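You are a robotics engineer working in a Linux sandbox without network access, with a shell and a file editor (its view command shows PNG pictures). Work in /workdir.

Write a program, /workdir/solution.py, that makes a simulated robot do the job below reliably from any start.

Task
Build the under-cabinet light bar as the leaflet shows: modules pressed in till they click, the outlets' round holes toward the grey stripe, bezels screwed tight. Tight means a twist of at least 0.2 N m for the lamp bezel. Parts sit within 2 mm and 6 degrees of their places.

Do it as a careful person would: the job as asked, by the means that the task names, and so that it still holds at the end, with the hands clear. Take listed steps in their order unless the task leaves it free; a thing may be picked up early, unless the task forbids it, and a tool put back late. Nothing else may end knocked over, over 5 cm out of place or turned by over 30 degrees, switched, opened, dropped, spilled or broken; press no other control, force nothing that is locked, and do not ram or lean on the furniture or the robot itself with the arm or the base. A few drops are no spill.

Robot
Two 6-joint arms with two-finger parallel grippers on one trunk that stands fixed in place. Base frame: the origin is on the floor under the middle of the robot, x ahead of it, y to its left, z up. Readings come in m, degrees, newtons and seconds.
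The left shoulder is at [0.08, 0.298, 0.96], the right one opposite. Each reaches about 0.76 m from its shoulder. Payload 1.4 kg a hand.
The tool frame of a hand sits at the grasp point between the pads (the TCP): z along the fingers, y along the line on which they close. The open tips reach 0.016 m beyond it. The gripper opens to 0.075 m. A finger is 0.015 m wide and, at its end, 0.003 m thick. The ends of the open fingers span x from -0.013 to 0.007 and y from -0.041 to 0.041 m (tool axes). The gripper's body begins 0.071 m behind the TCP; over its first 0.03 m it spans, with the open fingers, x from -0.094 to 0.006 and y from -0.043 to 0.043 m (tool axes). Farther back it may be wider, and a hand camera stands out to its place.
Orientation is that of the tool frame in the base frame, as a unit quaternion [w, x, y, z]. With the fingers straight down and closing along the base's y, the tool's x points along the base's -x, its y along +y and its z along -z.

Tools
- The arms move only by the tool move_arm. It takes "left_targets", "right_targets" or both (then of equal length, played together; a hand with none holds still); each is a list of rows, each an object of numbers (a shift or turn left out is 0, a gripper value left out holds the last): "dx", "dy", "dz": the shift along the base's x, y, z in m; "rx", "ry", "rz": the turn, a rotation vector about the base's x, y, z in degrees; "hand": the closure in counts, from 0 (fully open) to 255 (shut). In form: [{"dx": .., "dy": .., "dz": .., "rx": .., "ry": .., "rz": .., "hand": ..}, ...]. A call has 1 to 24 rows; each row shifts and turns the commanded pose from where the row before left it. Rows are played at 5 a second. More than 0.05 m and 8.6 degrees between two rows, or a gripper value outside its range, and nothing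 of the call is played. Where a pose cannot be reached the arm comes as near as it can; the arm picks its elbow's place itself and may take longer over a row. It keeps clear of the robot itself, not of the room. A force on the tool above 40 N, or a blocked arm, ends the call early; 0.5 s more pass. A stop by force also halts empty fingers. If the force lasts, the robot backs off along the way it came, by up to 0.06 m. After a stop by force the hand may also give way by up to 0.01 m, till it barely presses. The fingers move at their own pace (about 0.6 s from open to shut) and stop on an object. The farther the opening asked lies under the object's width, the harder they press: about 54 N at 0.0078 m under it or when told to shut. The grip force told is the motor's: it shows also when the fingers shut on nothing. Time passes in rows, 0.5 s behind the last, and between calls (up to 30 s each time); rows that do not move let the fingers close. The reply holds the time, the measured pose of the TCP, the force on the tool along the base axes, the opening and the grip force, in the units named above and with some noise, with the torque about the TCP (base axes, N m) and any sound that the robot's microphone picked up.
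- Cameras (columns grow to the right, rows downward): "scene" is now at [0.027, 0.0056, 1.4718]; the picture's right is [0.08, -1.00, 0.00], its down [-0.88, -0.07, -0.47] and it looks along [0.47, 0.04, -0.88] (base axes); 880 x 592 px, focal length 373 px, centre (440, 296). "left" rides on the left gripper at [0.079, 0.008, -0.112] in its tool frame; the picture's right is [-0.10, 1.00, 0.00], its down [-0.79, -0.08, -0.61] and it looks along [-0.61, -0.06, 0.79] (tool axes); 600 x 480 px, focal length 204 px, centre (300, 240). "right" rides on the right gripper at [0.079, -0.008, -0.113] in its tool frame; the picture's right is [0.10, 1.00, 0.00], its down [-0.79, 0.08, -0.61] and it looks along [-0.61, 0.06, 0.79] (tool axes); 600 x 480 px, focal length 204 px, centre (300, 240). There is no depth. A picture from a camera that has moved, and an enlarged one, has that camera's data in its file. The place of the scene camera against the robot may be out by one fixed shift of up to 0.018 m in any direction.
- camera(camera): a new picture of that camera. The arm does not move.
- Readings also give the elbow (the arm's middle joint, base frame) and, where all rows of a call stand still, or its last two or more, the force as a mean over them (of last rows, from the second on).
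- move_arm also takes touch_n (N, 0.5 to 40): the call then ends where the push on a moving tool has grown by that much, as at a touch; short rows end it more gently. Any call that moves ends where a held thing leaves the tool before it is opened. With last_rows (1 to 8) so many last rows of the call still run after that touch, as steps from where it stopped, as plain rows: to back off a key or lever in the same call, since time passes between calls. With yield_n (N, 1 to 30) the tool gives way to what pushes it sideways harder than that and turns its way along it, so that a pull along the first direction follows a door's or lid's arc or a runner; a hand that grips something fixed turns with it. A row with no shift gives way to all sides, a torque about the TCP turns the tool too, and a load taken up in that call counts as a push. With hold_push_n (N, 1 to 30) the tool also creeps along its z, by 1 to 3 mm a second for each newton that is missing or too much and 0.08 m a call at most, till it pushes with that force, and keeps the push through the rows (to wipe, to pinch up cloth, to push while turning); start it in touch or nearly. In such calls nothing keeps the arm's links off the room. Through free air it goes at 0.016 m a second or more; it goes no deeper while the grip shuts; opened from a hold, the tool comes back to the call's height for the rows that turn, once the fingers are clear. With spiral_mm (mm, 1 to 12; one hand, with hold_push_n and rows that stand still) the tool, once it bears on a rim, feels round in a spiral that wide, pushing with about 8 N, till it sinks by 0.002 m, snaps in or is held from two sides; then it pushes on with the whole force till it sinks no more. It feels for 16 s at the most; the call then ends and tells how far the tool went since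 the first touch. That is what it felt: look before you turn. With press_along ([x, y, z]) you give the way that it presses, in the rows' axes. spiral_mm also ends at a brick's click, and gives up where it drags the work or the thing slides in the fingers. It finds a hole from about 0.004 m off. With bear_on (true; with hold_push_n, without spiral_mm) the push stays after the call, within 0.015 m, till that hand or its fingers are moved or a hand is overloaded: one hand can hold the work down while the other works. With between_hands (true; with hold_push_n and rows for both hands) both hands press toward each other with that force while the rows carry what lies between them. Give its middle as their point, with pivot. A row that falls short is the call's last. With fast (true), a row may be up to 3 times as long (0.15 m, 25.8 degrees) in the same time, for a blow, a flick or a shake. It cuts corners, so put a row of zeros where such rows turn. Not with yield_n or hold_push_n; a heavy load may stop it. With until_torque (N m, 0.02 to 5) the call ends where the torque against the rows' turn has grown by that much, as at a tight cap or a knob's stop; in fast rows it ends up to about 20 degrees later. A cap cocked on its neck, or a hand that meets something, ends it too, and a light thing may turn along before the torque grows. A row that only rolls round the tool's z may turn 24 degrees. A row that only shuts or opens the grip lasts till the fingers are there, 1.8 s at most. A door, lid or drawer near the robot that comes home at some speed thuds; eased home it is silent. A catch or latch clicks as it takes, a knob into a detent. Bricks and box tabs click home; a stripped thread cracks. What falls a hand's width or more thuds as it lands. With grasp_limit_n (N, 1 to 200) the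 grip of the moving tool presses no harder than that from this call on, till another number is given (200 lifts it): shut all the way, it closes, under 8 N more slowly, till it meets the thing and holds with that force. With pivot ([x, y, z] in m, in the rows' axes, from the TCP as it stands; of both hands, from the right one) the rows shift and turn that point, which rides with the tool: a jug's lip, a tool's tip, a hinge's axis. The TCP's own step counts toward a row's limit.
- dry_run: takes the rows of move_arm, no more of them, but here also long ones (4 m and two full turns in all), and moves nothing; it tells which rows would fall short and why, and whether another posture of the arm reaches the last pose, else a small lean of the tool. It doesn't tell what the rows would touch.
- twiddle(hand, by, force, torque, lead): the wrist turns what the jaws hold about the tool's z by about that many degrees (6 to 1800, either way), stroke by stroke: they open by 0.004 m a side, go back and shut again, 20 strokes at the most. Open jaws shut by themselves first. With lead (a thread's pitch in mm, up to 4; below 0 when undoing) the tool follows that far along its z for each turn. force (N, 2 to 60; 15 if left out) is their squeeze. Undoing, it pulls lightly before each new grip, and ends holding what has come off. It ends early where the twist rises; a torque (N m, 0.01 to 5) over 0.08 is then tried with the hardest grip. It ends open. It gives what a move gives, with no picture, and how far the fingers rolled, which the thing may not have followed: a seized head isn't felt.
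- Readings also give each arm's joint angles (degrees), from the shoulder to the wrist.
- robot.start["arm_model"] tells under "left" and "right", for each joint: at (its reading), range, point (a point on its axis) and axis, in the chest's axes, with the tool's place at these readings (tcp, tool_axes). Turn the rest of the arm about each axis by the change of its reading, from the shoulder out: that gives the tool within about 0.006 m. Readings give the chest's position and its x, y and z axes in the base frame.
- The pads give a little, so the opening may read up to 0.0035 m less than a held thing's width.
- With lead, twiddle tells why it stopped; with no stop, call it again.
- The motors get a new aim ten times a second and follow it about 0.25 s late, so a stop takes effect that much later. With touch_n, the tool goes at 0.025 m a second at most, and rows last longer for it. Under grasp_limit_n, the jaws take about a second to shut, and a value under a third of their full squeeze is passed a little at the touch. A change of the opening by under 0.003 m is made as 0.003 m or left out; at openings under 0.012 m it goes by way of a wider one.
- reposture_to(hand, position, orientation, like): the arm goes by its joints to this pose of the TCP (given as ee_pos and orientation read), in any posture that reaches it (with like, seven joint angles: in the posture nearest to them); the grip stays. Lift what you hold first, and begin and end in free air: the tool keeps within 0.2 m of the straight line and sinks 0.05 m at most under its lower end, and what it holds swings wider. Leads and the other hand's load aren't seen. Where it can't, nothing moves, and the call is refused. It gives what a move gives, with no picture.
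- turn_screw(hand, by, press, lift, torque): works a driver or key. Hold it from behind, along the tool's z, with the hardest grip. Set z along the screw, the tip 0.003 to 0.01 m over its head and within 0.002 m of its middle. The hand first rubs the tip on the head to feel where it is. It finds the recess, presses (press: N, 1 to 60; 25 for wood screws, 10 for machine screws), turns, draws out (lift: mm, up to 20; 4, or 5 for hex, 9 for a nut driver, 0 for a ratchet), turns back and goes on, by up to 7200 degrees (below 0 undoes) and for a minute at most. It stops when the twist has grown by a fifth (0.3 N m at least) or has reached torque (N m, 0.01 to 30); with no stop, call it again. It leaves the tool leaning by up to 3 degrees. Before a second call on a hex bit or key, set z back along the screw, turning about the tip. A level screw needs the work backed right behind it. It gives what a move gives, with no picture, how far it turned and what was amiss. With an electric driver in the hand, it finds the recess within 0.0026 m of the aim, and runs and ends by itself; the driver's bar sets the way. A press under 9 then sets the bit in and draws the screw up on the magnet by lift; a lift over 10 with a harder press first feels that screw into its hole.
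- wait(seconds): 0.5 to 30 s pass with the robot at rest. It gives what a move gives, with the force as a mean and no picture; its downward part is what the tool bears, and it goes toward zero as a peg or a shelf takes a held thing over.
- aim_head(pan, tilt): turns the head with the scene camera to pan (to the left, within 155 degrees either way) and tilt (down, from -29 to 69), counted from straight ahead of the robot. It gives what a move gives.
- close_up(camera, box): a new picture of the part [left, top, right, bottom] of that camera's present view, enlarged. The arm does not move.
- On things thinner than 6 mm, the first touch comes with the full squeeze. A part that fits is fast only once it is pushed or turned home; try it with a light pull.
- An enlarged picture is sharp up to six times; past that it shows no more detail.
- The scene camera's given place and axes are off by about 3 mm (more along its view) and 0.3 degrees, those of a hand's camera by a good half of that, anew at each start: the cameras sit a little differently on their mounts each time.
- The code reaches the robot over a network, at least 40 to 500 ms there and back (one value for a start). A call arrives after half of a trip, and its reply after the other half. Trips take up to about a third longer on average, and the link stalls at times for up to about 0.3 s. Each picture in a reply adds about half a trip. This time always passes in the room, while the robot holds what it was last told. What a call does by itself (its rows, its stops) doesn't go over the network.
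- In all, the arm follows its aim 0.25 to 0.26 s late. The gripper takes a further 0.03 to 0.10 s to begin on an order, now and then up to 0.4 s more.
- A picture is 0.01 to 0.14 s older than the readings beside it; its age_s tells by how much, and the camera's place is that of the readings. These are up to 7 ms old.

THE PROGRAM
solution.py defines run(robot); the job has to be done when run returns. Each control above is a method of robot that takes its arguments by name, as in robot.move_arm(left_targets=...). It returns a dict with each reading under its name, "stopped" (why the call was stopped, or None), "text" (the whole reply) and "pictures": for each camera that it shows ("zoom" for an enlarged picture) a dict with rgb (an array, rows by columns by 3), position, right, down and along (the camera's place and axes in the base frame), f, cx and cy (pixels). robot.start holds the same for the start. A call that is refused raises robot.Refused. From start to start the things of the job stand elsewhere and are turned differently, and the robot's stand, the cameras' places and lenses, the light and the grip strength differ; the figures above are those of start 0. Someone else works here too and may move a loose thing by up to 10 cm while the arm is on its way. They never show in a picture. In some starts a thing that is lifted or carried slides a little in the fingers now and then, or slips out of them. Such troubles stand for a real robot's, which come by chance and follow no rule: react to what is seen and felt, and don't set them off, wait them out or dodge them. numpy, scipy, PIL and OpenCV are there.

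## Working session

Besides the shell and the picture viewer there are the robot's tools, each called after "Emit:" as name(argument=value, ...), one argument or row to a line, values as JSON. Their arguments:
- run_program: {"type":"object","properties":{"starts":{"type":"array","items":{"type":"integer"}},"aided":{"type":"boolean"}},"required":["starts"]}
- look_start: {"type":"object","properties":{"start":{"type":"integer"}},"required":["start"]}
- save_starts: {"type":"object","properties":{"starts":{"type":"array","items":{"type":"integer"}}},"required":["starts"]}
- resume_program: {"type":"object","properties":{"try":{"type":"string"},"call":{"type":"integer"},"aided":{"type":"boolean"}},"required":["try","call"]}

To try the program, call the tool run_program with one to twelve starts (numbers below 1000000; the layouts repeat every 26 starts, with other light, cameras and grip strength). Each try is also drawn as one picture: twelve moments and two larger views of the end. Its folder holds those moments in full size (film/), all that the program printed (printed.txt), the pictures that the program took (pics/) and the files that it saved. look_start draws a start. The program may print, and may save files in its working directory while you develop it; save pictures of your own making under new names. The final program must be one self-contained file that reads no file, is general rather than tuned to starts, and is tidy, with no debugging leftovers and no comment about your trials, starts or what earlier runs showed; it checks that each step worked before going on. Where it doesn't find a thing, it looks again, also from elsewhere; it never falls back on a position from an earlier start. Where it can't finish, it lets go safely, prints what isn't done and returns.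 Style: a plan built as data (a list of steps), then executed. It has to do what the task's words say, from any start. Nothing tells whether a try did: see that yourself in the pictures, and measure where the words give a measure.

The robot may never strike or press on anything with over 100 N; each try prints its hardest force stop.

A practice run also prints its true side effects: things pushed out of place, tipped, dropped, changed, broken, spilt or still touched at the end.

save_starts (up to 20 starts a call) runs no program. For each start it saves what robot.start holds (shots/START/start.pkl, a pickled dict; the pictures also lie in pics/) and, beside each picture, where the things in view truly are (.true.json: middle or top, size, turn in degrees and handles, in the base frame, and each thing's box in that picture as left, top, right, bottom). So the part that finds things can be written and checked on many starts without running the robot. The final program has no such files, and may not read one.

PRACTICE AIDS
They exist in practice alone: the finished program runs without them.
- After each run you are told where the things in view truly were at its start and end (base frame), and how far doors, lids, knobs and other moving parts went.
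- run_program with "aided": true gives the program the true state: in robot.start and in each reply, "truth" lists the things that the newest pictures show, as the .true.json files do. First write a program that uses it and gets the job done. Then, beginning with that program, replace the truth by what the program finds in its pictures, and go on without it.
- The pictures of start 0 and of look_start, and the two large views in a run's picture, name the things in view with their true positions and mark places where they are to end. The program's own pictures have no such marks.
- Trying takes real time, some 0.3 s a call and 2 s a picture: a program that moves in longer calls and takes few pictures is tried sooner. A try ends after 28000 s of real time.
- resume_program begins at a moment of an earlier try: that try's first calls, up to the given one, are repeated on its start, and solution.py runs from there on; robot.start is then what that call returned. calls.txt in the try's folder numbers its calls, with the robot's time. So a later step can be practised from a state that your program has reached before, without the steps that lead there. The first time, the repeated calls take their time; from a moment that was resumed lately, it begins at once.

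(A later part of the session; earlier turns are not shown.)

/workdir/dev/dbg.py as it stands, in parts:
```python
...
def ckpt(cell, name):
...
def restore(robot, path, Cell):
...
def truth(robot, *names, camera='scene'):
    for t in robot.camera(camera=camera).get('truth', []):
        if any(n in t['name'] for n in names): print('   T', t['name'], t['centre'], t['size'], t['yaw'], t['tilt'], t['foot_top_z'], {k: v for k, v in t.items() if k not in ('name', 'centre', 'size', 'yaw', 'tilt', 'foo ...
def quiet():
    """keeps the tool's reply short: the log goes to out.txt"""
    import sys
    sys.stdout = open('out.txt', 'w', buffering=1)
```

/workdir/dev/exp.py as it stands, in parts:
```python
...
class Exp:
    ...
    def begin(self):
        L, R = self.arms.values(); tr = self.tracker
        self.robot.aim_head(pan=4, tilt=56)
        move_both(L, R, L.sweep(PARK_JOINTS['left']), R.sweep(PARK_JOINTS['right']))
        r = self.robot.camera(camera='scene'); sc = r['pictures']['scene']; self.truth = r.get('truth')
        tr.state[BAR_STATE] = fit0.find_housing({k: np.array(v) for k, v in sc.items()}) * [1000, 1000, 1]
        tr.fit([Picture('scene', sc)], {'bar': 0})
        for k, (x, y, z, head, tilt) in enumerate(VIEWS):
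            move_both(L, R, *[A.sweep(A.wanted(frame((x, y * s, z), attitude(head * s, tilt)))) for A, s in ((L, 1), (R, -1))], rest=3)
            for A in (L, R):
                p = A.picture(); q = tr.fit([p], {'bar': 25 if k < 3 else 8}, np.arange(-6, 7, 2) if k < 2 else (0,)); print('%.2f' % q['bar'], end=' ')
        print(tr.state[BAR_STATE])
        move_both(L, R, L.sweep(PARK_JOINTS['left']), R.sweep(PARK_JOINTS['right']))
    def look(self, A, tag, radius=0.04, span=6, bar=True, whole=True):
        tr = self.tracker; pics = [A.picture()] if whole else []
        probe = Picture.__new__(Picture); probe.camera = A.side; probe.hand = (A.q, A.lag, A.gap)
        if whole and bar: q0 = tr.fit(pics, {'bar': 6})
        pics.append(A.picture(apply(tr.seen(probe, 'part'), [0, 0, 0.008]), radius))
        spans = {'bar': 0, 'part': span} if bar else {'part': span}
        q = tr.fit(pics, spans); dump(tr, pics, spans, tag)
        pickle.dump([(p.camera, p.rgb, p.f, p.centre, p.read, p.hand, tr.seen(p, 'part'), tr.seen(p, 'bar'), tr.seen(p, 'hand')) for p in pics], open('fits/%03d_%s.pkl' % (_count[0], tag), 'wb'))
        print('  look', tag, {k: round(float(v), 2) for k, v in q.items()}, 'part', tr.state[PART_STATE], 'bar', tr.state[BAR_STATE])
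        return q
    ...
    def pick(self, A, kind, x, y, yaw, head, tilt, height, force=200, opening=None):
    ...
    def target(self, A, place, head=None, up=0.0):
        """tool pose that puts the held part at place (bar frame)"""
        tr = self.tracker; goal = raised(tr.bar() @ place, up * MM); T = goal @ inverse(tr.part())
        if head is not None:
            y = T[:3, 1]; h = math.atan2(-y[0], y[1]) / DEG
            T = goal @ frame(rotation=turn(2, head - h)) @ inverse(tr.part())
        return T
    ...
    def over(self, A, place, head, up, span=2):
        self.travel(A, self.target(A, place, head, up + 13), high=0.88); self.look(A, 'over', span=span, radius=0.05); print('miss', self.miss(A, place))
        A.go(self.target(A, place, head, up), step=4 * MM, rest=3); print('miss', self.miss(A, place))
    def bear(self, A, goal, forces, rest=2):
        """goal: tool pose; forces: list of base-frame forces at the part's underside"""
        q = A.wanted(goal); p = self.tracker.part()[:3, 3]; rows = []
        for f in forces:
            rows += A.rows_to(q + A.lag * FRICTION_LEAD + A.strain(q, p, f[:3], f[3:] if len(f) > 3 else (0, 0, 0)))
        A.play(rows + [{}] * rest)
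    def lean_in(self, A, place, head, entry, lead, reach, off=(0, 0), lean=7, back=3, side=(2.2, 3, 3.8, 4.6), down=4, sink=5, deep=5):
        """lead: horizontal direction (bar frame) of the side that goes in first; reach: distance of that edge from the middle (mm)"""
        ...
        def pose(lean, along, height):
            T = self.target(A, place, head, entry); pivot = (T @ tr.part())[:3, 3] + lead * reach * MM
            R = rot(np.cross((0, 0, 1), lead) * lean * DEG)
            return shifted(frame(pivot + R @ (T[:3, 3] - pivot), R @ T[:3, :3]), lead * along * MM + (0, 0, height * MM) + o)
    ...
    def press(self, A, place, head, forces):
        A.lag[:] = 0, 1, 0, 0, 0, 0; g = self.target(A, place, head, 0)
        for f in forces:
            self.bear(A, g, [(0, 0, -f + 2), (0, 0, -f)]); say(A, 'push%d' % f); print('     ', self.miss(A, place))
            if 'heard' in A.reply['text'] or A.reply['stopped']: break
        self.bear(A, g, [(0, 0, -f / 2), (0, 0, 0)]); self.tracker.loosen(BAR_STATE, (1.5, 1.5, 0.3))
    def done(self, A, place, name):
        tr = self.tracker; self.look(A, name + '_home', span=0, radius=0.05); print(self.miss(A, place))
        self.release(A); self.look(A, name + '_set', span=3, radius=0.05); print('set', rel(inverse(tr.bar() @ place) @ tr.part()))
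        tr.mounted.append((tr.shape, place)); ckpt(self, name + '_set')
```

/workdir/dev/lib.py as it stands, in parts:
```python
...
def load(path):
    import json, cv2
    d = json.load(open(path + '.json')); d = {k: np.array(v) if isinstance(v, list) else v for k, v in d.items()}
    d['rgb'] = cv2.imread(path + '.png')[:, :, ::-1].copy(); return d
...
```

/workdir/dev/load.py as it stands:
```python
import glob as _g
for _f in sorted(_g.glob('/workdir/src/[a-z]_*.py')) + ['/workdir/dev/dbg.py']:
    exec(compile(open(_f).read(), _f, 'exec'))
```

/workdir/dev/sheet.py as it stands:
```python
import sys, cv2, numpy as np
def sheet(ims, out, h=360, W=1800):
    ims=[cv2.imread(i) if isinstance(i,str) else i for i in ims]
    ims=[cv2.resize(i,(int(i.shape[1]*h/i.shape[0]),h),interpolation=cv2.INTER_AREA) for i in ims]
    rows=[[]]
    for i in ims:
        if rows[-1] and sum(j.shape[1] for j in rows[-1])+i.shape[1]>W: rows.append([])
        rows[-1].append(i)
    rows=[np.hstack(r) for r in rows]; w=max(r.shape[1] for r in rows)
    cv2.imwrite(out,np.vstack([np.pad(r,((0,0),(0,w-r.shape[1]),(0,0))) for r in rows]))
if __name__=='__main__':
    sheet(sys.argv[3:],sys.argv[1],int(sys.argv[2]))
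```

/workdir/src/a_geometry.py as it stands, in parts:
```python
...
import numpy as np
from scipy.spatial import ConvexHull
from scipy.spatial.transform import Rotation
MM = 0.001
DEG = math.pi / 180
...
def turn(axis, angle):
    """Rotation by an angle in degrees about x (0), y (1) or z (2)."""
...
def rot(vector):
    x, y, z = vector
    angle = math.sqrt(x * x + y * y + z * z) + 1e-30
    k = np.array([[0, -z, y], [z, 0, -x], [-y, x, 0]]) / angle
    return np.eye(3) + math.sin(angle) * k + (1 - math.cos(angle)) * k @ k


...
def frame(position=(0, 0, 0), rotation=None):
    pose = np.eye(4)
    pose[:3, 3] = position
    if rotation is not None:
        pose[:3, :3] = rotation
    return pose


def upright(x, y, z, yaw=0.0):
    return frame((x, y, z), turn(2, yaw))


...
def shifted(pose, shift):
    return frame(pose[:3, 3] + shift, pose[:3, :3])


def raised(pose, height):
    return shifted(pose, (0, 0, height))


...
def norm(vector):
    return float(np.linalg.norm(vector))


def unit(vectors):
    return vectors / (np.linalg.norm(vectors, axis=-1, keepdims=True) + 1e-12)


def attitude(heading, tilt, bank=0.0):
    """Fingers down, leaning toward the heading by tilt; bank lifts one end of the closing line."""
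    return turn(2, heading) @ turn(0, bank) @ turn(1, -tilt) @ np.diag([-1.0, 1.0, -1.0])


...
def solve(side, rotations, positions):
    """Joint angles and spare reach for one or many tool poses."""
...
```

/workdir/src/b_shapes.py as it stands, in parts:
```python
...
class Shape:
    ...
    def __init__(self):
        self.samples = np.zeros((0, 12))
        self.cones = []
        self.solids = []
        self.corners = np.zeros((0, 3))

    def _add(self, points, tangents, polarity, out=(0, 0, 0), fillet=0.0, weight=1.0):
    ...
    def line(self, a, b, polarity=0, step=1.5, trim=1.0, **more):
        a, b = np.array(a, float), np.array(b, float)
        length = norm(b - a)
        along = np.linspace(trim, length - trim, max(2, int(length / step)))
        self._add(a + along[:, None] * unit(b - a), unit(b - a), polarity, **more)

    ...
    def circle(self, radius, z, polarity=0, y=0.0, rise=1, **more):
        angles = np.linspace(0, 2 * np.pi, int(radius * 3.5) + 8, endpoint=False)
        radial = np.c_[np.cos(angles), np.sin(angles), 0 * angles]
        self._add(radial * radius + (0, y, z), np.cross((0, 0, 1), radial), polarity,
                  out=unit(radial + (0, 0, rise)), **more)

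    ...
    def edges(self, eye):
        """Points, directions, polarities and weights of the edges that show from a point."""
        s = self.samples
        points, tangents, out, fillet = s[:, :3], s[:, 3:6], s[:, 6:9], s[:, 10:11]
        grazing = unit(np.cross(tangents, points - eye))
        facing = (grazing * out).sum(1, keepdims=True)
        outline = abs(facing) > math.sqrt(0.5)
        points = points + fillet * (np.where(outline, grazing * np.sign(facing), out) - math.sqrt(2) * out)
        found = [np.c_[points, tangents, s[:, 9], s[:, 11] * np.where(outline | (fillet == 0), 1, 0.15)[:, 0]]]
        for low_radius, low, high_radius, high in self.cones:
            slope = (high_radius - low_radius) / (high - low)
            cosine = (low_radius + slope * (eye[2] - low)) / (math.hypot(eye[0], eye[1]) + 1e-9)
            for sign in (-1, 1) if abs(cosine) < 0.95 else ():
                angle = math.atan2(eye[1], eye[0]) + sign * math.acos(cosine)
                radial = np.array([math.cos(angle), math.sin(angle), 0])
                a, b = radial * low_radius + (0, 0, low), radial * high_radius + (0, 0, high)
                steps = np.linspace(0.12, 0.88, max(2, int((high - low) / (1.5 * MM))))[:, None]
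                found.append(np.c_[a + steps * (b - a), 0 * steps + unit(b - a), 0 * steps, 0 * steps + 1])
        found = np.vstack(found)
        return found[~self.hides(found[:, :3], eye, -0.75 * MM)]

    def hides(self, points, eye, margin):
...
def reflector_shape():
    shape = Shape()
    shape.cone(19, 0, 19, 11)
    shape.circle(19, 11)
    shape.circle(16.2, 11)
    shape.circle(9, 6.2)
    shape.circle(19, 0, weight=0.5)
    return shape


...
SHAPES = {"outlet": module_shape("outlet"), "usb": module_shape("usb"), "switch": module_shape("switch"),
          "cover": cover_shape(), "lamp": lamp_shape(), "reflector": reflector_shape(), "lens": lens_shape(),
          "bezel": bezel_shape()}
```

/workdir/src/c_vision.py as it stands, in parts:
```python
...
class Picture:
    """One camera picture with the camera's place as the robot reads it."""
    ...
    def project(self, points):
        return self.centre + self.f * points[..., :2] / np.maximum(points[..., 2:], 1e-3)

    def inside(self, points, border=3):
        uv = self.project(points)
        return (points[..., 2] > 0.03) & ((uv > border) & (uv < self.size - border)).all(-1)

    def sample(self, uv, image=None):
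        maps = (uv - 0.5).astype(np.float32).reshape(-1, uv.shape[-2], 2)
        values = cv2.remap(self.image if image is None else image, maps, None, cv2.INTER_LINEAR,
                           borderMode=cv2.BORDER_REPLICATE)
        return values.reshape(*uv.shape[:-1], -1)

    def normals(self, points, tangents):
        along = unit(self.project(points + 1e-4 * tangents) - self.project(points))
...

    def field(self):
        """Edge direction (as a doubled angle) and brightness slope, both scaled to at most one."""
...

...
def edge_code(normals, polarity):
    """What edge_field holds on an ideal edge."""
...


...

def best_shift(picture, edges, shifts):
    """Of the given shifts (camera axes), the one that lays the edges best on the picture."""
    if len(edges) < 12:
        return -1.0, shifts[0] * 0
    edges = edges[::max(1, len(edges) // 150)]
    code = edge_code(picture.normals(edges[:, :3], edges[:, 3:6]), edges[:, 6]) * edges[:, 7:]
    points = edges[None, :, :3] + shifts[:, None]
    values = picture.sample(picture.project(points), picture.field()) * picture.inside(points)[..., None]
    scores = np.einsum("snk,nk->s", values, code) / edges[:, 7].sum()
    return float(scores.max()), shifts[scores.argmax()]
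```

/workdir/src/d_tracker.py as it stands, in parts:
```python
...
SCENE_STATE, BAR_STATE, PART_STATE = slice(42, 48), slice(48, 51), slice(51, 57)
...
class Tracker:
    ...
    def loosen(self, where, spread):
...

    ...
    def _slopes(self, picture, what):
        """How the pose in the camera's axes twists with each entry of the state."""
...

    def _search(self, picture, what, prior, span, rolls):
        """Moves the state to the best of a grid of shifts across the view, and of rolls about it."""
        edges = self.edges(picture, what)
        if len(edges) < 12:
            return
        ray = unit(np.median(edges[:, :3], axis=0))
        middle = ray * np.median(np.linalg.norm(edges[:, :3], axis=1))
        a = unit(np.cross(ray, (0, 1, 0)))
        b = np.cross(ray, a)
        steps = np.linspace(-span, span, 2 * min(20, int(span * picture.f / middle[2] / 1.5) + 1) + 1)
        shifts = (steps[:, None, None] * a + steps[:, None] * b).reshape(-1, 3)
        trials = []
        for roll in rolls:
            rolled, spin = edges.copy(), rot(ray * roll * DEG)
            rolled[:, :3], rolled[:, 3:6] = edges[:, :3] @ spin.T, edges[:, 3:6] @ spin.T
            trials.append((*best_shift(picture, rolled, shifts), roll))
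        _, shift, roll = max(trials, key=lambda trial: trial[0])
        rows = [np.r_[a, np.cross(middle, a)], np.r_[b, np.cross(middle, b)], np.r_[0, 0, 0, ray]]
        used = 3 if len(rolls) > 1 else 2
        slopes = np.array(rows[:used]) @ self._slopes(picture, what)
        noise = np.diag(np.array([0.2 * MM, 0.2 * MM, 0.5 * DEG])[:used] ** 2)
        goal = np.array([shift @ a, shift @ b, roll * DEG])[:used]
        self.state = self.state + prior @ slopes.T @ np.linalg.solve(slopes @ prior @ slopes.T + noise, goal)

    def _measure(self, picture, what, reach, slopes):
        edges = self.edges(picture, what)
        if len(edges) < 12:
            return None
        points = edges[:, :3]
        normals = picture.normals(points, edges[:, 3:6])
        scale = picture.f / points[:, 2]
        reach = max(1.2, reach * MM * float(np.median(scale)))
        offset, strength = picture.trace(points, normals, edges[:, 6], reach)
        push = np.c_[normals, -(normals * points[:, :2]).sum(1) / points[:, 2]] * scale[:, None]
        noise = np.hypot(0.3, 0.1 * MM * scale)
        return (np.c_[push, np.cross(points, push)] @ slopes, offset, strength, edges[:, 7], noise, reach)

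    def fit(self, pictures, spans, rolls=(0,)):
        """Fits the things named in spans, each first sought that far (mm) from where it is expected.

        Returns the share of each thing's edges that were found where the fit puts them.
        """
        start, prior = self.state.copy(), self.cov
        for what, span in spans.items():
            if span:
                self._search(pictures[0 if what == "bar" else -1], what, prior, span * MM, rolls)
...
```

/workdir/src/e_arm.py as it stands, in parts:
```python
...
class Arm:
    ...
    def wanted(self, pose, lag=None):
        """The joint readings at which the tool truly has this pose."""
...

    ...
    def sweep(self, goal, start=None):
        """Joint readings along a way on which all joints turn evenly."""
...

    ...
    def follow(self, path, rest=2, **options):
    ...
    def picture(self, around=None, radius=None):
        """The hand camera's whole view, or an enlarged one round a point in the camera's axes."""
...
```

View /tmp/a.png

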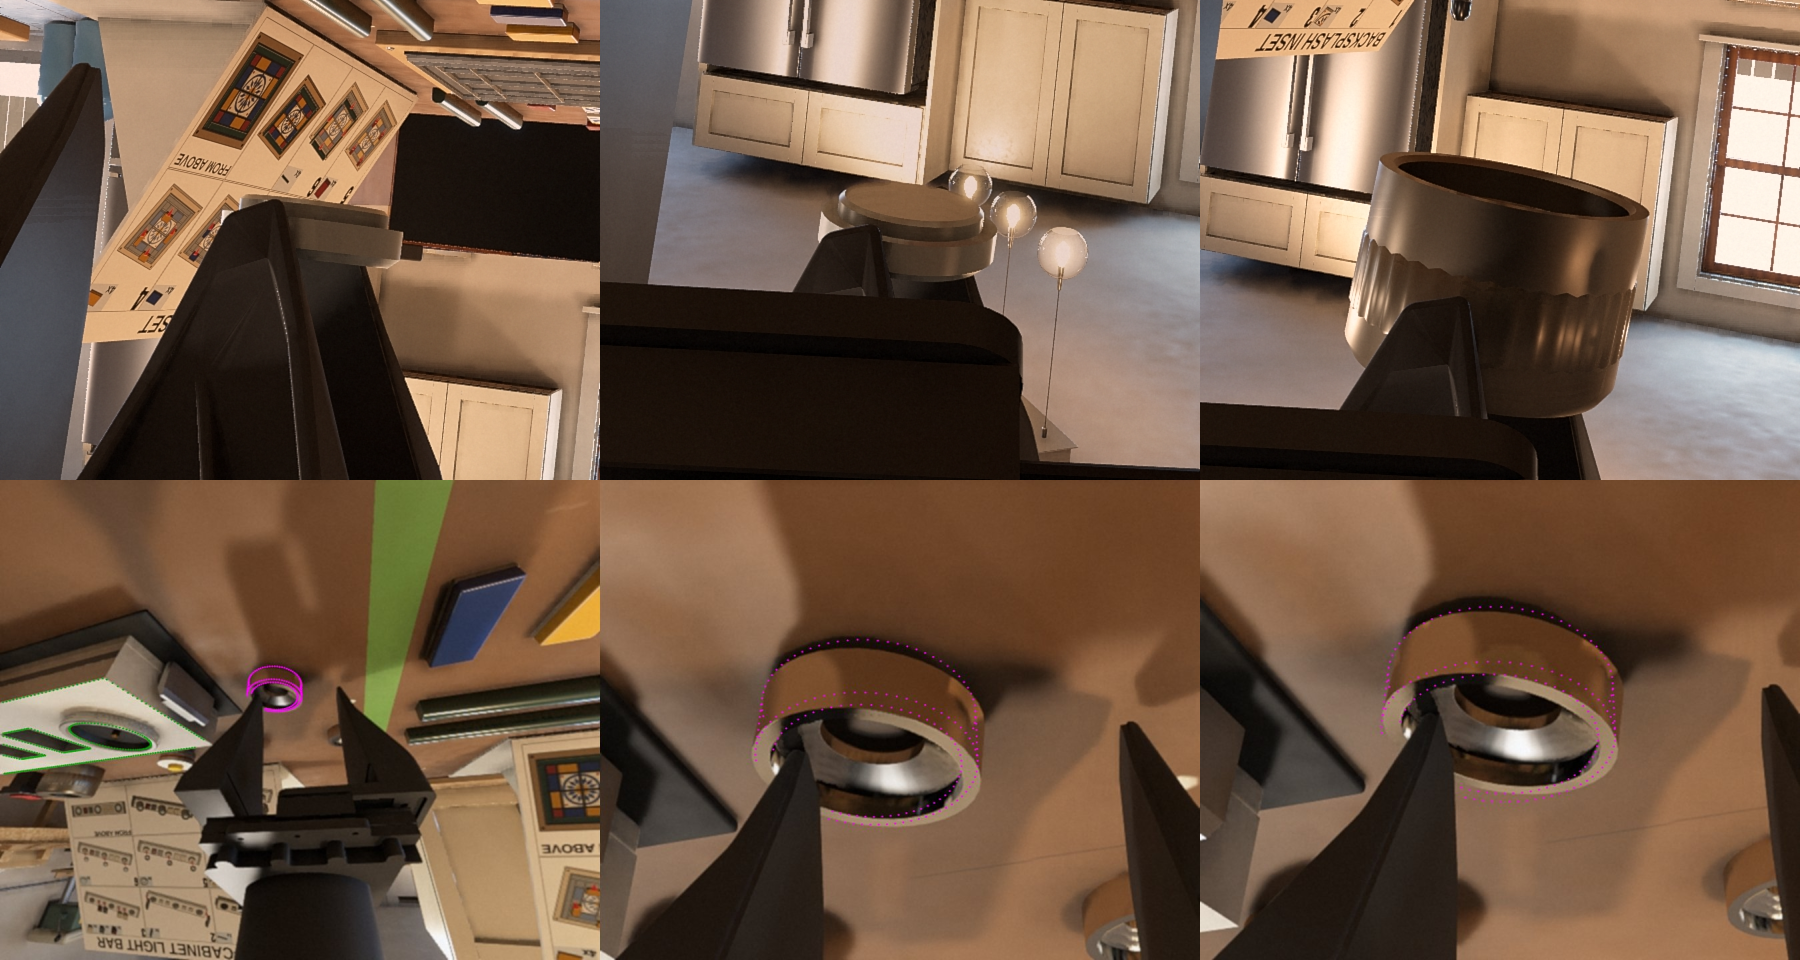

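```bash
cd /workdir && python - <<'E'
s=open('/workdir/src/b_shapes.py').read()
s=s.replace("""        self.solids = []
""","""        self.solids = []
        self.openings = []
""")
s=s.replace("""        return found[~self.hides(found[:, :3], eye, -0.75 * MM)]
""","""        points = found[:, :3]
        within, shut_in = np.zeros((2, len(points)), bool)
        for radius, z in np.reshape(self.openings, (-1, 2)) * MM:
            below = (np.hypot(points[:, 0], points[:, 1]) < radius + 1e-4) & (points[:, 2] < z - 1e-4)
            way_out = points + (eye - points) * (z - points[:, 2:]) / np.maximum(eye[2] - points[:, 2:], 1e-6)
            within |= below
            shut_in |= below & (np.hypot(way_out[:, 0], way_out[:, 1]) > radius - 0.5 * MM)
        return found[~np.where(within, shut_in, self.hides(points, eye, -0.75 * MM))]
""")
s=s.replace("""    shape.circle(9, 6.2)
""","""    shape.circle(16.2, 6.5, weight=0.7)
    shape.circle(9, 3)
    shape.circle(9, 0, weight=0.5)
    shape.openings = [(16.2, 11), (9, 3)]
""")
open('/workdir/src/b_shapes.py','w').write(s)

s=open('/workdir/src/c_vision.py').read()
a=s.index("def best_shift")
s=s[:a]+'''def shift_scores(picture, edges, shifts):
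    """How well the edges lie on the picture's edges after each of the shifts (camera axes)."""
    edges = edges[::max(1, len(edges) // 150)]
    code = edge_code(picture.normals(edges[:, :3], edges[:, 3:6]), edges[:, 6]) * edges[:, 7:]
    points = edges[None, :, :3] + shifts[:, None]
    values = picture.sample(picture.project(points), picture.field()) * picture.inside(points)[..., None]
    return np.einsum("snk,nk->s", values, code) / edges[:, 7].sum()


def peaks(scores, count):
    """Indices of the highest local maxima of an array."""
    found = np.argwhere(scores == ndimage.maximum_filter(scores, 3, mode="nearest"))
    return found[np.argsort(-scores[tuple(found.T)])[:count]]
'''
open('/workdir/src/c_vision.py','w').write(s)
s=open('/workdir/src/a_geometry.py').read()
s=s.replace("from scipy.spatial import","from scipy import ndimage\nfrom scipy.spatial import")
open('/workdir/src/a_geometry.py','w').write(s)

s=open('/workdir/src/d_tracker.py').read()
a=s.index("    def _search("); b=s.index("    def _measure(")
s=s[:a]+'''    def _guesses(self, picture, what, span, rolls, count):
        """States for the best of a grid of shifts across the view, and of rolls about it."""
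        edges = self.edges(picture, what)
        if len(edges) < 12:
            return []
        ray = unit(np.median(edges[:, :3], axis=0))
        middle = ray * np.median(np.linalg.norm(edges[:, :3], axis=1))
        a = unit(np.cross(ray, (0, 1, 0)))
        b = np.cross(ray, a)
        steps = np.linspace(-span, span, 2 * min(25, int(span * picture.f / middle[2] / 1.5) + 1) + 1)
        shifts = (steps[:, None, None] * a + steps[:, None] * b).reshape(-1, 3)
        scores = []
        for roll in rolls:
            rolled, spin = edges.copy(), rot(ray * roll * DEG)
            rolled[:, :3], rolled[:, 3:6] = edges[:, :3] @ spin.T, edges[:, 3:6] @ spin.T
            scores.append(shift_scores(picture, rolled, shifts).reshape(len(steps), -1))
        rows = [np.r_[a, np.cross(middle, a)], np.r_[b, np.cross(middle, b)], np.r_[0, 0, 0, ray]]
        used = 3 if len(rolls) > 1 else 2
        slopes = np.array(rows[:used]) @ self._slopes(picture, what)
        noise = np.diag(np.array([0.1 * MM, 0.1 * MM, 0.5 * DEG])[:used] ** 2)
        gain = self.cov @ slopes.T @ np.linalg.inv(slopes @ self.cov @ slopes.T + noise)
        return [self.state + gain @ np.array([steps[i], steps[j], rolls[k] * DEG])[:used]
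                for k, i, j in peaks(np.array(scores), count)]

'''+s[b:]
a=s.index("    def fit(")
s=s[:a]+'''    def _refine(self, pictures, what, start, reaches):
        """Draws the state onto the pictures' edges. Returns the covariance and the share of edges found."""
        slopes, identity = None, np.eye(len(start))
        for reach in reaches:
            if slopes is None or reach > 1.5:
                slopes = [self._slopes(picture, what) for picture in pictures]
            found = [self._measure(picture, what, reach, slope) for picture, slope in zip(pictures, slopes)]
            found = [measured for measured in found if measured]
            step = np.zeros(len(start))
            for _ in range(4):
                normal, pull = 0 * identity, 0 * step
                for rows, offset, strength, weight, noise, pixels in found:
                    miss = (offset - rows @ step) / np.maximum(1.5 * noise, 0.4 * pixels)
                    weights = weight * strength ** 2 / (1 + miss ** 2) ** 2 / noise ** 2 / (1 + weight.sum() / 60)
                    normal += rows.T @ (rows * weights[:, None])
                    pull += rows.T @ (weights * offset)
                cov = np.linalg.solve(identity + self.cov @ normal, self.cov)
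                step = start - self.state + cov @ (pull - normal @ (start - self.state))
            self.state = self.state + step
        hits = sum(weight @ ((abs(offset - rows @ step) < 2.2 * noise) & (strength > 0.35))
                   for rows, offset, strength, weight, noise, _ in found)
        return (cov + cov.T) / 2, hits / (8 + sum(measured[3].sum() for measured in found))

    def fit(self, pictures, what, span=0, rolls=(0,), least=0.5):
        """Fits the bar or the part, first sought up to span (mm) from where it is expected.

        Returns the share of its edges that were found; under the least share nothing is changed.
        """
        start = self.state
        reaches = (6, 4, 3, 2, 1.2, 0.7, 0.5) if len(rolls) > 1 else (2, 1.2, 0.7, 0.5)
        guesses = self._guesses(pictures[0], what, span * MM, rolls, 3) if span else []
        best = (0.0, start, self.cov)
        for guess in guesses[:1] + [start] + guesses[1:]:
            self.state = guess
            cov, share = self._refine(pictures, what, start, reaches)
            if share > best[0]:
                best = (share, self.state, cov)
            if share > 0.75:
                break
        self.state, self.cov = best[1:] if best[0] >= least else (start, self.cov)
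        return best[0]
'''
open('/workdir/src/d_tracker.py','w').write(s)

s=open('/workdir/dev/exp.py').read()
s=s.replace("tr.fit([Picture('scene', sc)], {'bar': 0})","tr.fit([Picture('scene', sc)], 'bar')")
s=s.replace("q = tr.fit([p], {'bar': 25 if k < 3 else 8}, np.arange(-6, 7, 2) if k < 2 else (0,)); print('%.2f' % q['bar'], end=' ')","q = tr.fit([p], 'bar', 25 if k < 3 else 8, np.arange(-6, 7, 2) if k < 2 else (0,)); print('%.2f' % q, end=' ')")
s=s.replace("        if whole and bar: q0 = tr.fit(pics, {'bar': 6})\n","")
s=s.replace("q = tr.fit(pics, spans); dump","q = {'bar': tr.fit(pics, 'bar', 8 * whole)} if bar else {}; q['part'] = tr.fit(pics[-1:], 'part', span, least=0.4); dump")
open('/workdir/dev/exp.py','w').write(s)
E
cat > solution.py <<'E'
exec(open('/workdir/dev/load.py').read()); exec(open('/workdir/dev/exp.py').read())
def run(robot):
    quiet()
    c = restore(robot, '/workdir/runs/018_start0/ck_usb_set.pkl', Exp); A = c.arms['left']; tr = c.tracker
    tr.mounted.append((SHAPES['usb'], upright(0, -0.062, -0.0213))); head = -20; lead = (math.cos(head * DEG), math.sin(head * DEG))
    for kind, xy, h, z, entry, reach in (('lamp', (0.445, 0.112), 8, 0, 5.8, 19.5), ('reflector', (0.545, 0.397), 2.5, 15.6, 5, 0), ('lens', (0.401, 0.008), 4.5, 22.3, 4.3, 16)):
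        c.pick(A, kind, *xy, 0, -10, 24, h); ckpt(c, kind + '_held'); place = frame((0, 0, z * MM))
        if reach: c.lean_in(A, place, head, entry, lead, reach, lean=6, back=2.5, side=(1.5, 2.2, 3), sink=entry + 1, deep=4)
        else:
            c.over(A, place, head, 9); c.look(A, 'near', span=2, radius=0.05); print(c.miss(A, place)); A.go(c.target(A, place, head, -2), step=2 * MM); print(c.miss(A, place))
            c.bear(A, c.target(A, place, head, -1), [(0, 0, -2), (0, 0, -4)]); print(c.miss(A, place))
        tr.loosen(BAR_STATE, (1, 1, 0.2)); c.look(A, kind + '_in', span=2, radius=0.05); m = c.miss(A, place); print('in', m); ckpt(c, kind + '_in')
        if m[2] > 2.5: return
        c.press(A, place, head, (8, 12, 16, 20, 23)); c.done(A, place, kind); truth(robot, kind, camera='left')
    c.pick(A, 'bezel', 0.359, 0.244, 0, -10, 24, 22); ckpt(c, 'bezel_held')
E
```

```text
(no output)
```

Emit:
resume_program(
  try="018_start0",
  call=157,
)

```text
start 0: the program ran to its end; ended at 293 s after 63 calls; force stops 1, the hardest at 80 N; side effects: lb cone1 is still touched; picture: runs/019_start0/film.png
truly, at the start (base frame, m): reflector middle [0.64, 0.439, 0.746], turned 83.0 degrees; frosted lens middle [0.233, -0.004, 0.746], turned -53.0 degrees; reflector middle [0.545, 0.397, 0.746], turned 177.0 degrees; frosted lens middle [0.401, 0.008, 0.746], turned 61.0 degrees; reflector middle [0.423, -0.074, 0.746], turned 30.0 degrees; frosted lens middle [0.473, -0.243, 0.746], turned -138.0 degrees; end cover middle [0.666, -0.216, 0.755], turned 18.0 degrees; end cover middle [0.319, 0.384, 0.755], turned -103.0 degrees; lamp module middle [0.428, 0.439, 0.75], turned 69.0 degrees; lamp bezel middle [0.645, 0.313,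 0.759], turned -62.0 degrees; lamp module middle [0.445, 0.112, 0.75], turned 93.0 degrees; lamp bezel middle [0.359, 0.244, 0.759], turned 144.0 degrees; lamp module middle [0.641, 0.231, 0.75], turned 41.0 degrees; lamp bezel middle [0.645, 0.058, 0.759], turned -21.0 degrees; outlet module middle [0.569, -0.187, 0.756], turned -15.0 degrees; outlet module middle [0.433, -0.147, 0.756], turned -127.0 degrees
truly, at the end (base frame, m): frosted lens middle [0.233, -0.004, 0.746], turned -53.0 degrees; reflector middle [0.524, 0.121, 0.796], turned 168.0 degrees; frosted lens middle [0.401, 0.008, 0.746], turned 61.0 degrees; reflector middle [0.423, -0.074, 0.746], turned 30.0 degrees; frosted lens middle [0.473, -0.243, 0.746], turned -138.0 degrees; end cover middle [0.666, -0.216, 0.755], turned 18.0 degrees; end cover middle [0.319, 0.384, 0.755], turned -103.0 degrees; lamp bezel middle [0.645, 0.313, 0.759], turned -62.0 degrees; lamp module middle [0.524, 0.12, 0.785], turned 83.0 degrees; lamp bezel middle [0.359, 0.244, 0.759], turned 144.0 degrees; lamp module middle [0.641, 0.231, 0.75], turned 41.0 degrees; lamp bezel middle [0.645, 0.058, 0.759], turned -21.0 degrees; outlet module middle [0.569, -0.187, 0.756], turned -15.0 degrees; outlet module middle [0.433, -0.147, 0.756], turned -127.0 degrees; charger module middle [0.523, 0.058, 0.769], turned 89.0 degrees; switch module middle [0.65, -0.032, 0.756], turned -97.0 degrees
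```

```bash
cd /workdir && cat runs/019_start0/out.txt | sed 's/\] \[.*, \([-0-9.]*\)\] $/] \1/; s/stops so far: 1, the hardest at 80 N//' | cut -c1-200
```

```text
  look lamp_hover {'bar': 0.86, 'part': 0.74} part [ 1.3 -0.2 -0.   0.   0.   0. ] bar [523.8 119.6  -0.7]
  err [-2.   1.7 -5.9]
down     t225 p [439.2 114.3 759.1] aim-q [-0.1  0.7  0.4 -0.5 -0.8  0.4] F [ 0. -0.  2.] T [0.02, 0.11, 0.02] g55.0 
  look lamp_down {'part': 0.76} part [ 1.2 -0.2 -0.   0.   0.   1.5] bar [523.7 119.5  -0.7]
  err [-3.2  2.7 -5.8]
  err [-4.8  3.4 -7. ]
  err [-5.1  2.3 -6.6]
shut     t230 p [439.1 114.  760.6] aim-q [-0.  -1.9 -0.9 -0.5  0.  -0.6] F [ 1. -0. -1.] T [0.08, 0.04, -0.05] g37.4 
lifted   t232 p [435.4 116.7 795. ] aim-q [-0.  -1.8 -1.3  0.6  0.1 -0.7] F [-0.  1. -4.] T [-0.02, -0.08, -0.05] g37.4 
  look lamp_held {'part': 0.64} part [-0.2  0.2 -1.2  0.2 -0.1  0. ] bar [523.7 119.5  -0.7]
CKPT lamp_held call 170
  look lean {'bar': 0.91, 'part': 0.79} part [-0.1  0.2 -1.2  0.2 -0.2  0. ] bar [523.7 118.8  -0.8]
  bar [523.7 118.8  -0.8]
  above    [-3.7  3.8  6.8  1.9  6.3 -7.4] 2.2
  dipped   [-4.   3.9  5.1  2.4  6.4 -7.7] 8.5
  slid     [-3.6  3.6  5.1  2.5  6.2 -7.6] 8.5
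  slid     [-1.4  2.6  4.5  2.5  5.8 -7.6] 6.9
  slid     [ 2.2  0.4  3.7  2.1  5.1 -7.6] 7.3
  straight [ 2.4  0.5  1.9  0.5  0.2 -7.6] 9.7
  sunk     [ 1.5  0.7  1.   0.5 -0.  -7.7] 12.5
  look lamp_in {'bar': 0.91, 'part': 0.52} part [-0.1  0.2 -1.2  0.2 -0.  -0. ] bar [524.6 119.6  -0.6]
in [ 1.5 -0.8  2.2  0.4 -0.1 -8. ]
CKPT lamp_in call 183
push8    t250 p [519.2 122.3 796.1] aim-q [ 0.1  3.8  2.5  1.9  0.2 -0.1] F [ 1. -1. 13.] T [0.05, -0.08, 0.01] g37.2 
      [ 1.4  0.7  1.2  0.5  0.1 -7.9]
push12   t251 p [518.4 122.2 794.7] aim-q [ 0.1  5.1  3.1  3.4  0.1 -0.1] F [ 1. -0. 17.] T [-0.08, 0.01, 0.0] g37.2 
      [ 0.6  0.6 -0.2  0.5  0.2 -8. ]
push16   t253 p [517.8 123.5 793.5] aim-q [ 0.   6.4  3.9  4.7  0.  -0.1] F [-2.  1. 20.] T [-0.15, -0.14, 0.0] g37.2 
      [-0.1  1.8 -1.4  0.7  0.4 -7.9]
push20   t254 p [515.4 123.8 791.8] aim-q [ 0.1  7.7  4.5  5.8 -0.  -0.1] F [-2.  1. 24.] T [-0.16, -0.12, -0.01] g37.2 
      [-2.7  2.2 -3.1  0.8  0.8 -8. ]
push23   t256 p [513.1 124.5 788. ] aim-q [ 0.1  8.4  5.   6.7 -0.1 -0.1] F [-1.  1. 26.] T [-0.16, -0.11, 0.01] g37.2 
      [-5.2  3.  -7.   1.   1.4 -8.1]
  look lamp_home {'bar': 0.9, 'part': 0.54} part [-0.1  0.2 -1.2  0.2  0.1 -0.1] bar [524.8 120.4  -0.5]
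[ 1.4 -0.8  1.6  0.3 -0.1 -8.1]
open     t260 p [519.6 121.6 796.9] aim-q [ 0.1  0.8  0.4 -0.3  0.4 -0.1] F [ 1. -0.  3.] T [-0.04, 0.11, -0.04] g47.0 
  look lamp_set {'bar': 0.67, 'part': 0.69} part [-0.6 -0.2 -0.4  0.6  1.3 -0. ] bar [525.2 120.6  -0.6]
set [ 0.8 -1.1  1.7  1.1  1.1 -8. ]
CKPT lamp_set call 196
  look reflector_hover {'bar': 0.87, 'part': 0.46} part [ 2.5 -0.3  0.1  0.   0.  -0.5] bar [525.  120.4  -0.7]
  err [-4.8  1.  -5.7]
down     t273 p [541.1 397.8 756.2] aim-q [-0.4  0.8  1.  -1.6  0.5 -0.6] F [-1.  1.  3.] T [-0.01, 0.06, -0.02] g55.0 
  look reflector_down {'part': 0.54} part [ 2.  -0.2  0.1  0.   0.  -0.8] bar [525.  120.5  -0.6]
  err [-2.  -1.5 -3. ]
  err [-2.5 -1.  -4.2]
  err [-2.5 -0.7 -3.9]
shut     t279 p [539.4 398.2 755.1] aim-q [ 0.1 -1.8 -0.5 -1.  -0.1 -0.7] F [-1. -1. -0.] T [0.01, 0.03, 0.0] g37.8 
lifted   t281 p [535.4 397.5 788.8] aim-q [ 0.3 -1.7 -1.5  0.9  0.  -0.4] F [-1. -0. -3.] T [-0.04, -0.06, -0.06] g37.8 
  look reflector_held {'part': 0.74} part [-3.   0.9 -0.6 -0.2  0.3 -0. ] bar [525.1 120.4  -0.6]
CKPT reflector_held call 209
  look over {'bar': 0.94, 'part': 0.74} part [-3.1  0.9 -0.5 -0.1  0.3 -0. ] bar [525.1 120.7  -0.6]
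miss [ -2.7  -3.5  19.8   0.6   0.3 -11.1]
miss [ -1.8  -0.7   5.5   0.3   0.6 -10.3]
  look near {'bar': 0.94, 'part': 0.79} part [-3.1  1.  -0.4 -0.1  0.3 -0.1] bar [525.1 120.6  -0.6]
[ -1.2   1.2   5.8   0.3   0.6 -10.2]
[ -1.7   1.3   2.9   0.    0.6 -10.1]
[ -2.    1.3   2.3   0.1   0.8 -10.2]
  look reflector_in {'bar': 0.93, 'part': 0.87} part [-3.1  1.  -0.4 -0.1  0.4 -0.1] bar [525.3 120.4  -0.6]
in [ -1.2   1.    3.4   0.    0.6 -10.3]
CKPT reflector_in call 219
```

```bash
cd /workdir && ls runs/019_start0/fits runs/010_start0/fits | grep pkl | tr '\n' ' '; python - <<'E'
import json,glob
seen={}
for f in glob.glob('/workdir/shots/*/pics/000_scene.true.json'):
    d=json.load(open(f)); d=d if isinstance(d,list) else d.get('things',d)
    for t in d: seen.setdefault(t['name'],set()).add((tuple(t['size']),tuple(t['foot_top_z'])))
for k,v in seen.items(): print(k,list(v)[:3])
E
cat runs/008_start0/solution.py; python dev/sheet.py /tmp/a.png 400 runs/019_start0/fits/00[3567]*.jpg runs/019_start0/fits/01[03]*.jpg
```

```text
001_lamp_hover.pkl 002_lamp_down.pkl 003_lamp_held.pkl 004_over.pkl 005_near.pkl 006_near.pkl 007_near.pkl 008_near.pkl 009_in.pkl 001_lamp_hover.pkl 002_lamp_down.pkl 003_lamp_held.pkl 004_lean.pkl 005_lamp_in.pkl 006_lamp_home.pkl 007_lamp_set.pkl 008_reflector_hover.pkl 009_reflector_down.pkl 010_reflector_held.pkl 011_over.pkl 012_near.pkl 013_reflector_in.pkl reflector [((0.038, 0.038, 0.011), (0.74, 0.751))]
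frosted lens [((0.039, 0.039, 0.012), (0.74, 0.752))]
end cover [((0.016, 0.08, 0.03), (0.74, 0.77))]
lamp module [((0.039, 0.039, 0.021), (0.74, 0.761))]
lamp bezel [((0.056, 0.056, 0.039), (0.74, 0.779))]
outlet module [((0.035, 0.042, 0.032), (0.74, 0.772))]
import sys; sys.path.insert(0, '/workdir/dev')
from fit0 import *
import pickle
def run(robot):
    L, R = park(robot)
    log = []
    def keep(tag, A, pic): log.append((tag, {k: v for k, v in A.r.items() if k != 'pictures'}, pic, (A.s, A.cp.copy(), A.cR.copy())))
    def view(A, name, c, head, tilt, up=0.06, backoff=0.0):
        Q = orient(head, tilt); p = np.array(c) + [0, 0, up] + rz(head) @ [backoff, 0, 0]
        print(name, ik(A.s, p, Q))
        A.swing(p, Q, settle=4)
        pic = shot(robot, A.s); keep(name, A, pic)
        keep(name + 'z', A, zoom_on(robot, A.s, pic, np.array(c), rad=0.045))
    L.swing([0.35, 0.35, 0.9], orient(0, 0))
    view(L, 'cover', [0.319, 0.384, 0.755], 0, 0)
    view(L, 'cover', [0.319, 0.384, 0.755], 75, 10)
    view(L, 'cover', [0.319, 0.384, 0.755], -80, 15)
    view(L, 'bezel', [0.359, 0.244, 0.759], 0, 0, 0.08, 0.06)
    view(L, 'bezel', [0.359, 0.244, 0.759], 0, 25, 0.07)
    view(L, 'lamp', [0.445, 0.112, 0.75], 0, 0, 0.07, 0.02)
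    view(L, 'lamp', [0.445, 0.112, 0.75], -10, 30, 0.07)
    L.swing(*PARK['left'])
    R.swing([0.35, -0.25, 0.9], orient(0, 0))
    view(R, 'usb', [0.30, 0.0, 0.756], 30, 0, 0.06, 0.03)
    view(R, 'usb', [0.30, 0.0, 0.756], 40, 30)
    view(R, 'lens', [0.401, 0.008, 0.746], 20, 0, 0.06, 0.02)
    view(R, 'lens', [0.401, 0.008, 0.746], 20, 35, 0.07)
    view(R, 'reflector', [0.423, -0.074, 0.746], 10, 0, 0.06, 0.03)
    view(R, 'reflector', [0.423, -0.074, 0.746], 10, 30, 0.07)
    view(R, 'outlet', [0.433, -0.147, 0.756], 10, 0, 0.06, 0.02)
    view(R, 'outlet', [0.433, -0.147, 0.756], 10, 30, 0.07)
    view(R, 'rail', [0.525, -0.107, 0.76], 80, 15, 0.065)
    view(R, 'switch', [0.645, -0.025, 0.756], 20, 35, 0.09)
    view(R, 'cover', [0.666, -0.216, 0.755], 10, 35, 0.07)
    pickle.dump(log, open('log.pkl', 'wb'))
```

View /tmp/a.png

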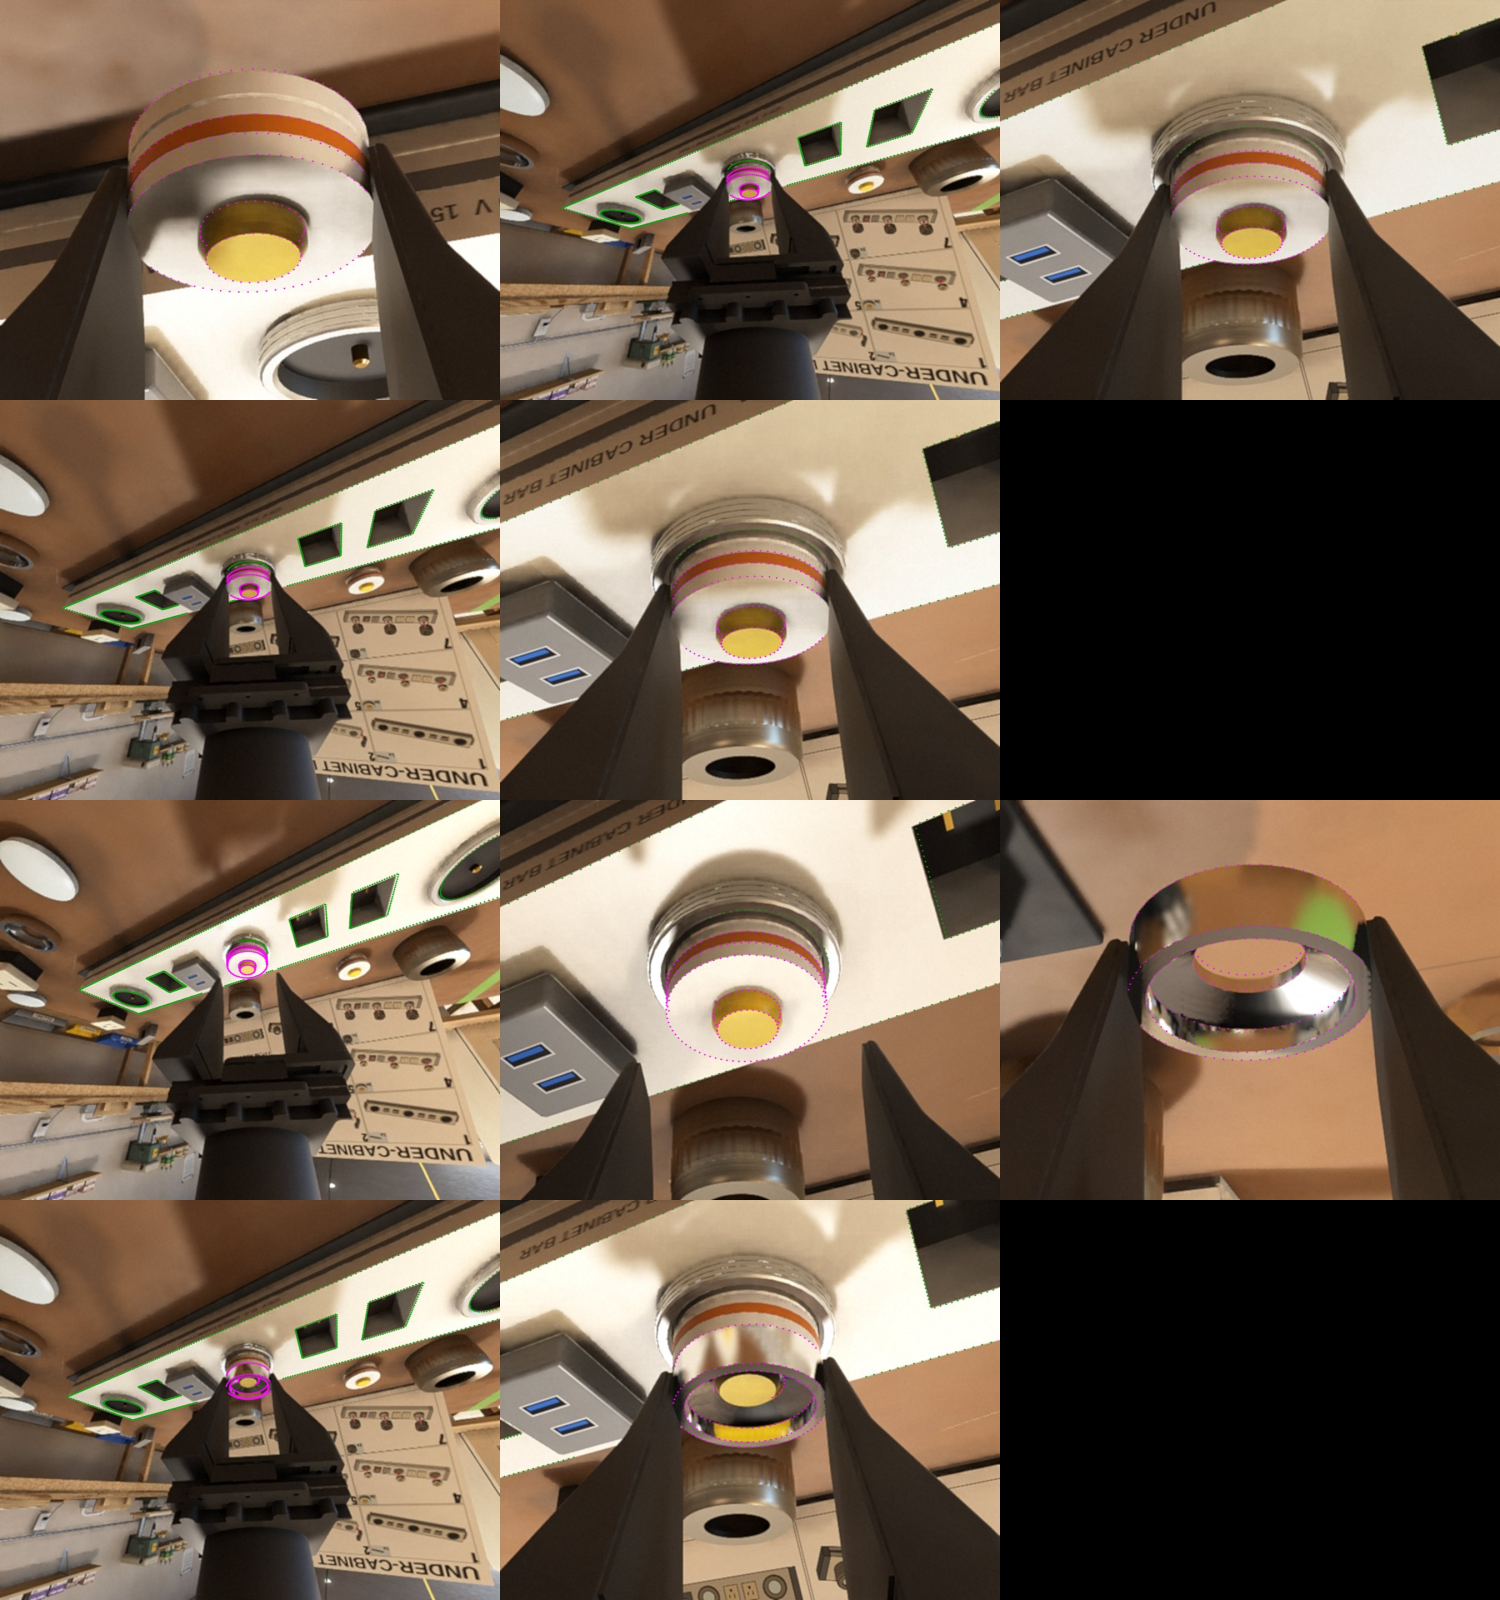

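```bash
cd /workdir && cat > solution.py <<'E'
exec(open('/workdir/dev/load.py').read()); exec(open('/workdir/dev/exp.py').read())
def run(robot):
    quiet()
    c = restore(robot, '/workdir/runs/010_start0/ck_cal.pkl', Exp); tr = c.tracker
    jobs = [('left', 'lamp', 0.445, 0.112, 0), ('left', 'bezel', 0.359, 0.244, 0), ('left', 'cover', 0.319, 0.384, -13), ('left', 'reflector', 0.545, 0.397, 0), ('left', 'usb', 0.302, -0.002, 97),
            ('right', 'lens', 0.401, 0.008, 0), ('right', 'reflector', 0.423, -0.074, 0), ('right', 'outlet', 0.433, -0.147, -37), ('right', 'outlet', 0.569, -0.187, 75), ('right', 'switch', 0.65, -0.032, -7), ('right', 'cover', 0.666, -0.216, 108)]
    last = 'left'
    for side, kind, x, y, yaw in jobs:
        A = c.arms[side]
        if side != last: B = c.arms[last]; B.follow(B.sweep(PARK_JOINTS[last])); last = side
        tr.follow(SHAPES[kind], upright(x, y, TABLE_Z, yaw), [4, 4, 0.01, 0.01, 0.01, 3]); n = 0
        for head, tilt in ((-50, 25), (-15, 0), (5, 33), (35, 10), (70, 25), (20, 38), (0, 40)):
            T = frame((x, y, 0.755 + 0.055 + (0.02 if kind == 'bezel' else 0)), attitude(head, tilt)); T = shifted(T, -turn(2, head) @ [0.02, 0, 0])
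            q, spare = solve(side, T[:3, :3], T[:3, 3])
            if spare < 0.008 or (q < JOINT_LOW + 3).any() or (q > JOINT_HIGH - 3).any() or n >= 5: continue
            n += 1; A.follow(A.sweep(A.wanted(raised(T, 0.03))) + A.line(T, raised(T, 0.03)), rest=3)
            c.look(A, '%s_%d' % (kind, x * 1000), span=6, radius=0.055 if kind == 'cover' else 0.036)
        A.go(raised(A.pose(), 0.05))
E
```

```text
(no output)
```

Emit:
resume_program(
  try="010_start0",
  call=22,
)

```text
start 0: the program ran to its end; ended at 258 s after 162 calls; force stops 0; side effects: none; picture: runs/020_start0/film.png
truly, at the start (base frame, m): reflector middle [0.64, 0.439, 0.746], turned 83.0 degrees; frosted lens middle [0.233, -0.004, 0.746], turned -53.0 degrees; reflector middle [0.545, 0.397, 0.746], turned 177.0 degrees; frosted lens middle [0.401, 0.008, 0.746], turned 61.0 degrees; reflector middle [0.423, -0.074, 0.746], turned 30.0 degrees; frosted lens middle [0.473, -0.243, 0.746], turned -138.0 degrees; end cover middle [0.666, -0.216, 0.755], turned 18.0 degrees; end cover middle [0.319, 0.384, 0.755], turned -103.0 degrees; lamp module middle [0.428, 0.439, 0.75], turned 69.0 degrees; lamp bezel middle [0.645, 0.313, 0.759], turned -62.0 degrees; lamp module middle [0.445, 0.112, 0.75], turned 93.0 degrees; lamp bezel middle [0.359, 0.244, 0.759], turned 144.0 degrees; lamp module middle [0.641, 0.231, 0.75], turned 41.0 degrees; lamp bezel middle [0.645, 0.058, 0.759], turned -21.0 degrees; outlet module middle [0.569, -0.187, 0.756], turned -15.0 degrees; outlet module middle [0.433, -0.147, 0.756], turned -127.0 degrees
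truly, at the end (base frame, m): reflector middle [0.64, 0.439, 0.746], turned 83.0 degrees; frosted lens middle [0.233, -0.004, 0.746], turned -53.0 degrees; reflector middle [0.545, 0.397, 0.746], turned 177.0 degrees; frosted lens middle [0.401, 0.008, 0.746], turned 61.0 degrees; reflector middle [0.423, -0.074, 0.746], turned 30.0 degrees; frosted lens middle [0.473, -0.243, 0.746], turned -138.0 degrees; end cover middle [0.666, -0.216, 0.755], turned 18.0 degrees; end cover middle [0.319, 0.384, 0.755], turned -103.0 degrees; lamp module middle [0.428, 0.439, 0.75], turned 69.0 degrees; lamp bezel middle [0.645, 0.313, 0.759], turned -62.0 degrees; lamp module middle [0.445, 0.112, 0.75], turned 93.0 degrees; lamp bezel middle [0.359, 0.244, 0.759], turned 144.0 degrees; lamp module middle [0.641, 0.231, 0.75], turned 41.0 degrees; lamp bezel middle [0.645, 0.058, 0.759], turned -21.0 degrees; outlet module middle [0.569, -0.187, 0.756], turned -15.0 degrees; outlet module middle [0.433, -0.147, 0.756], turned -127.0 degrees
```

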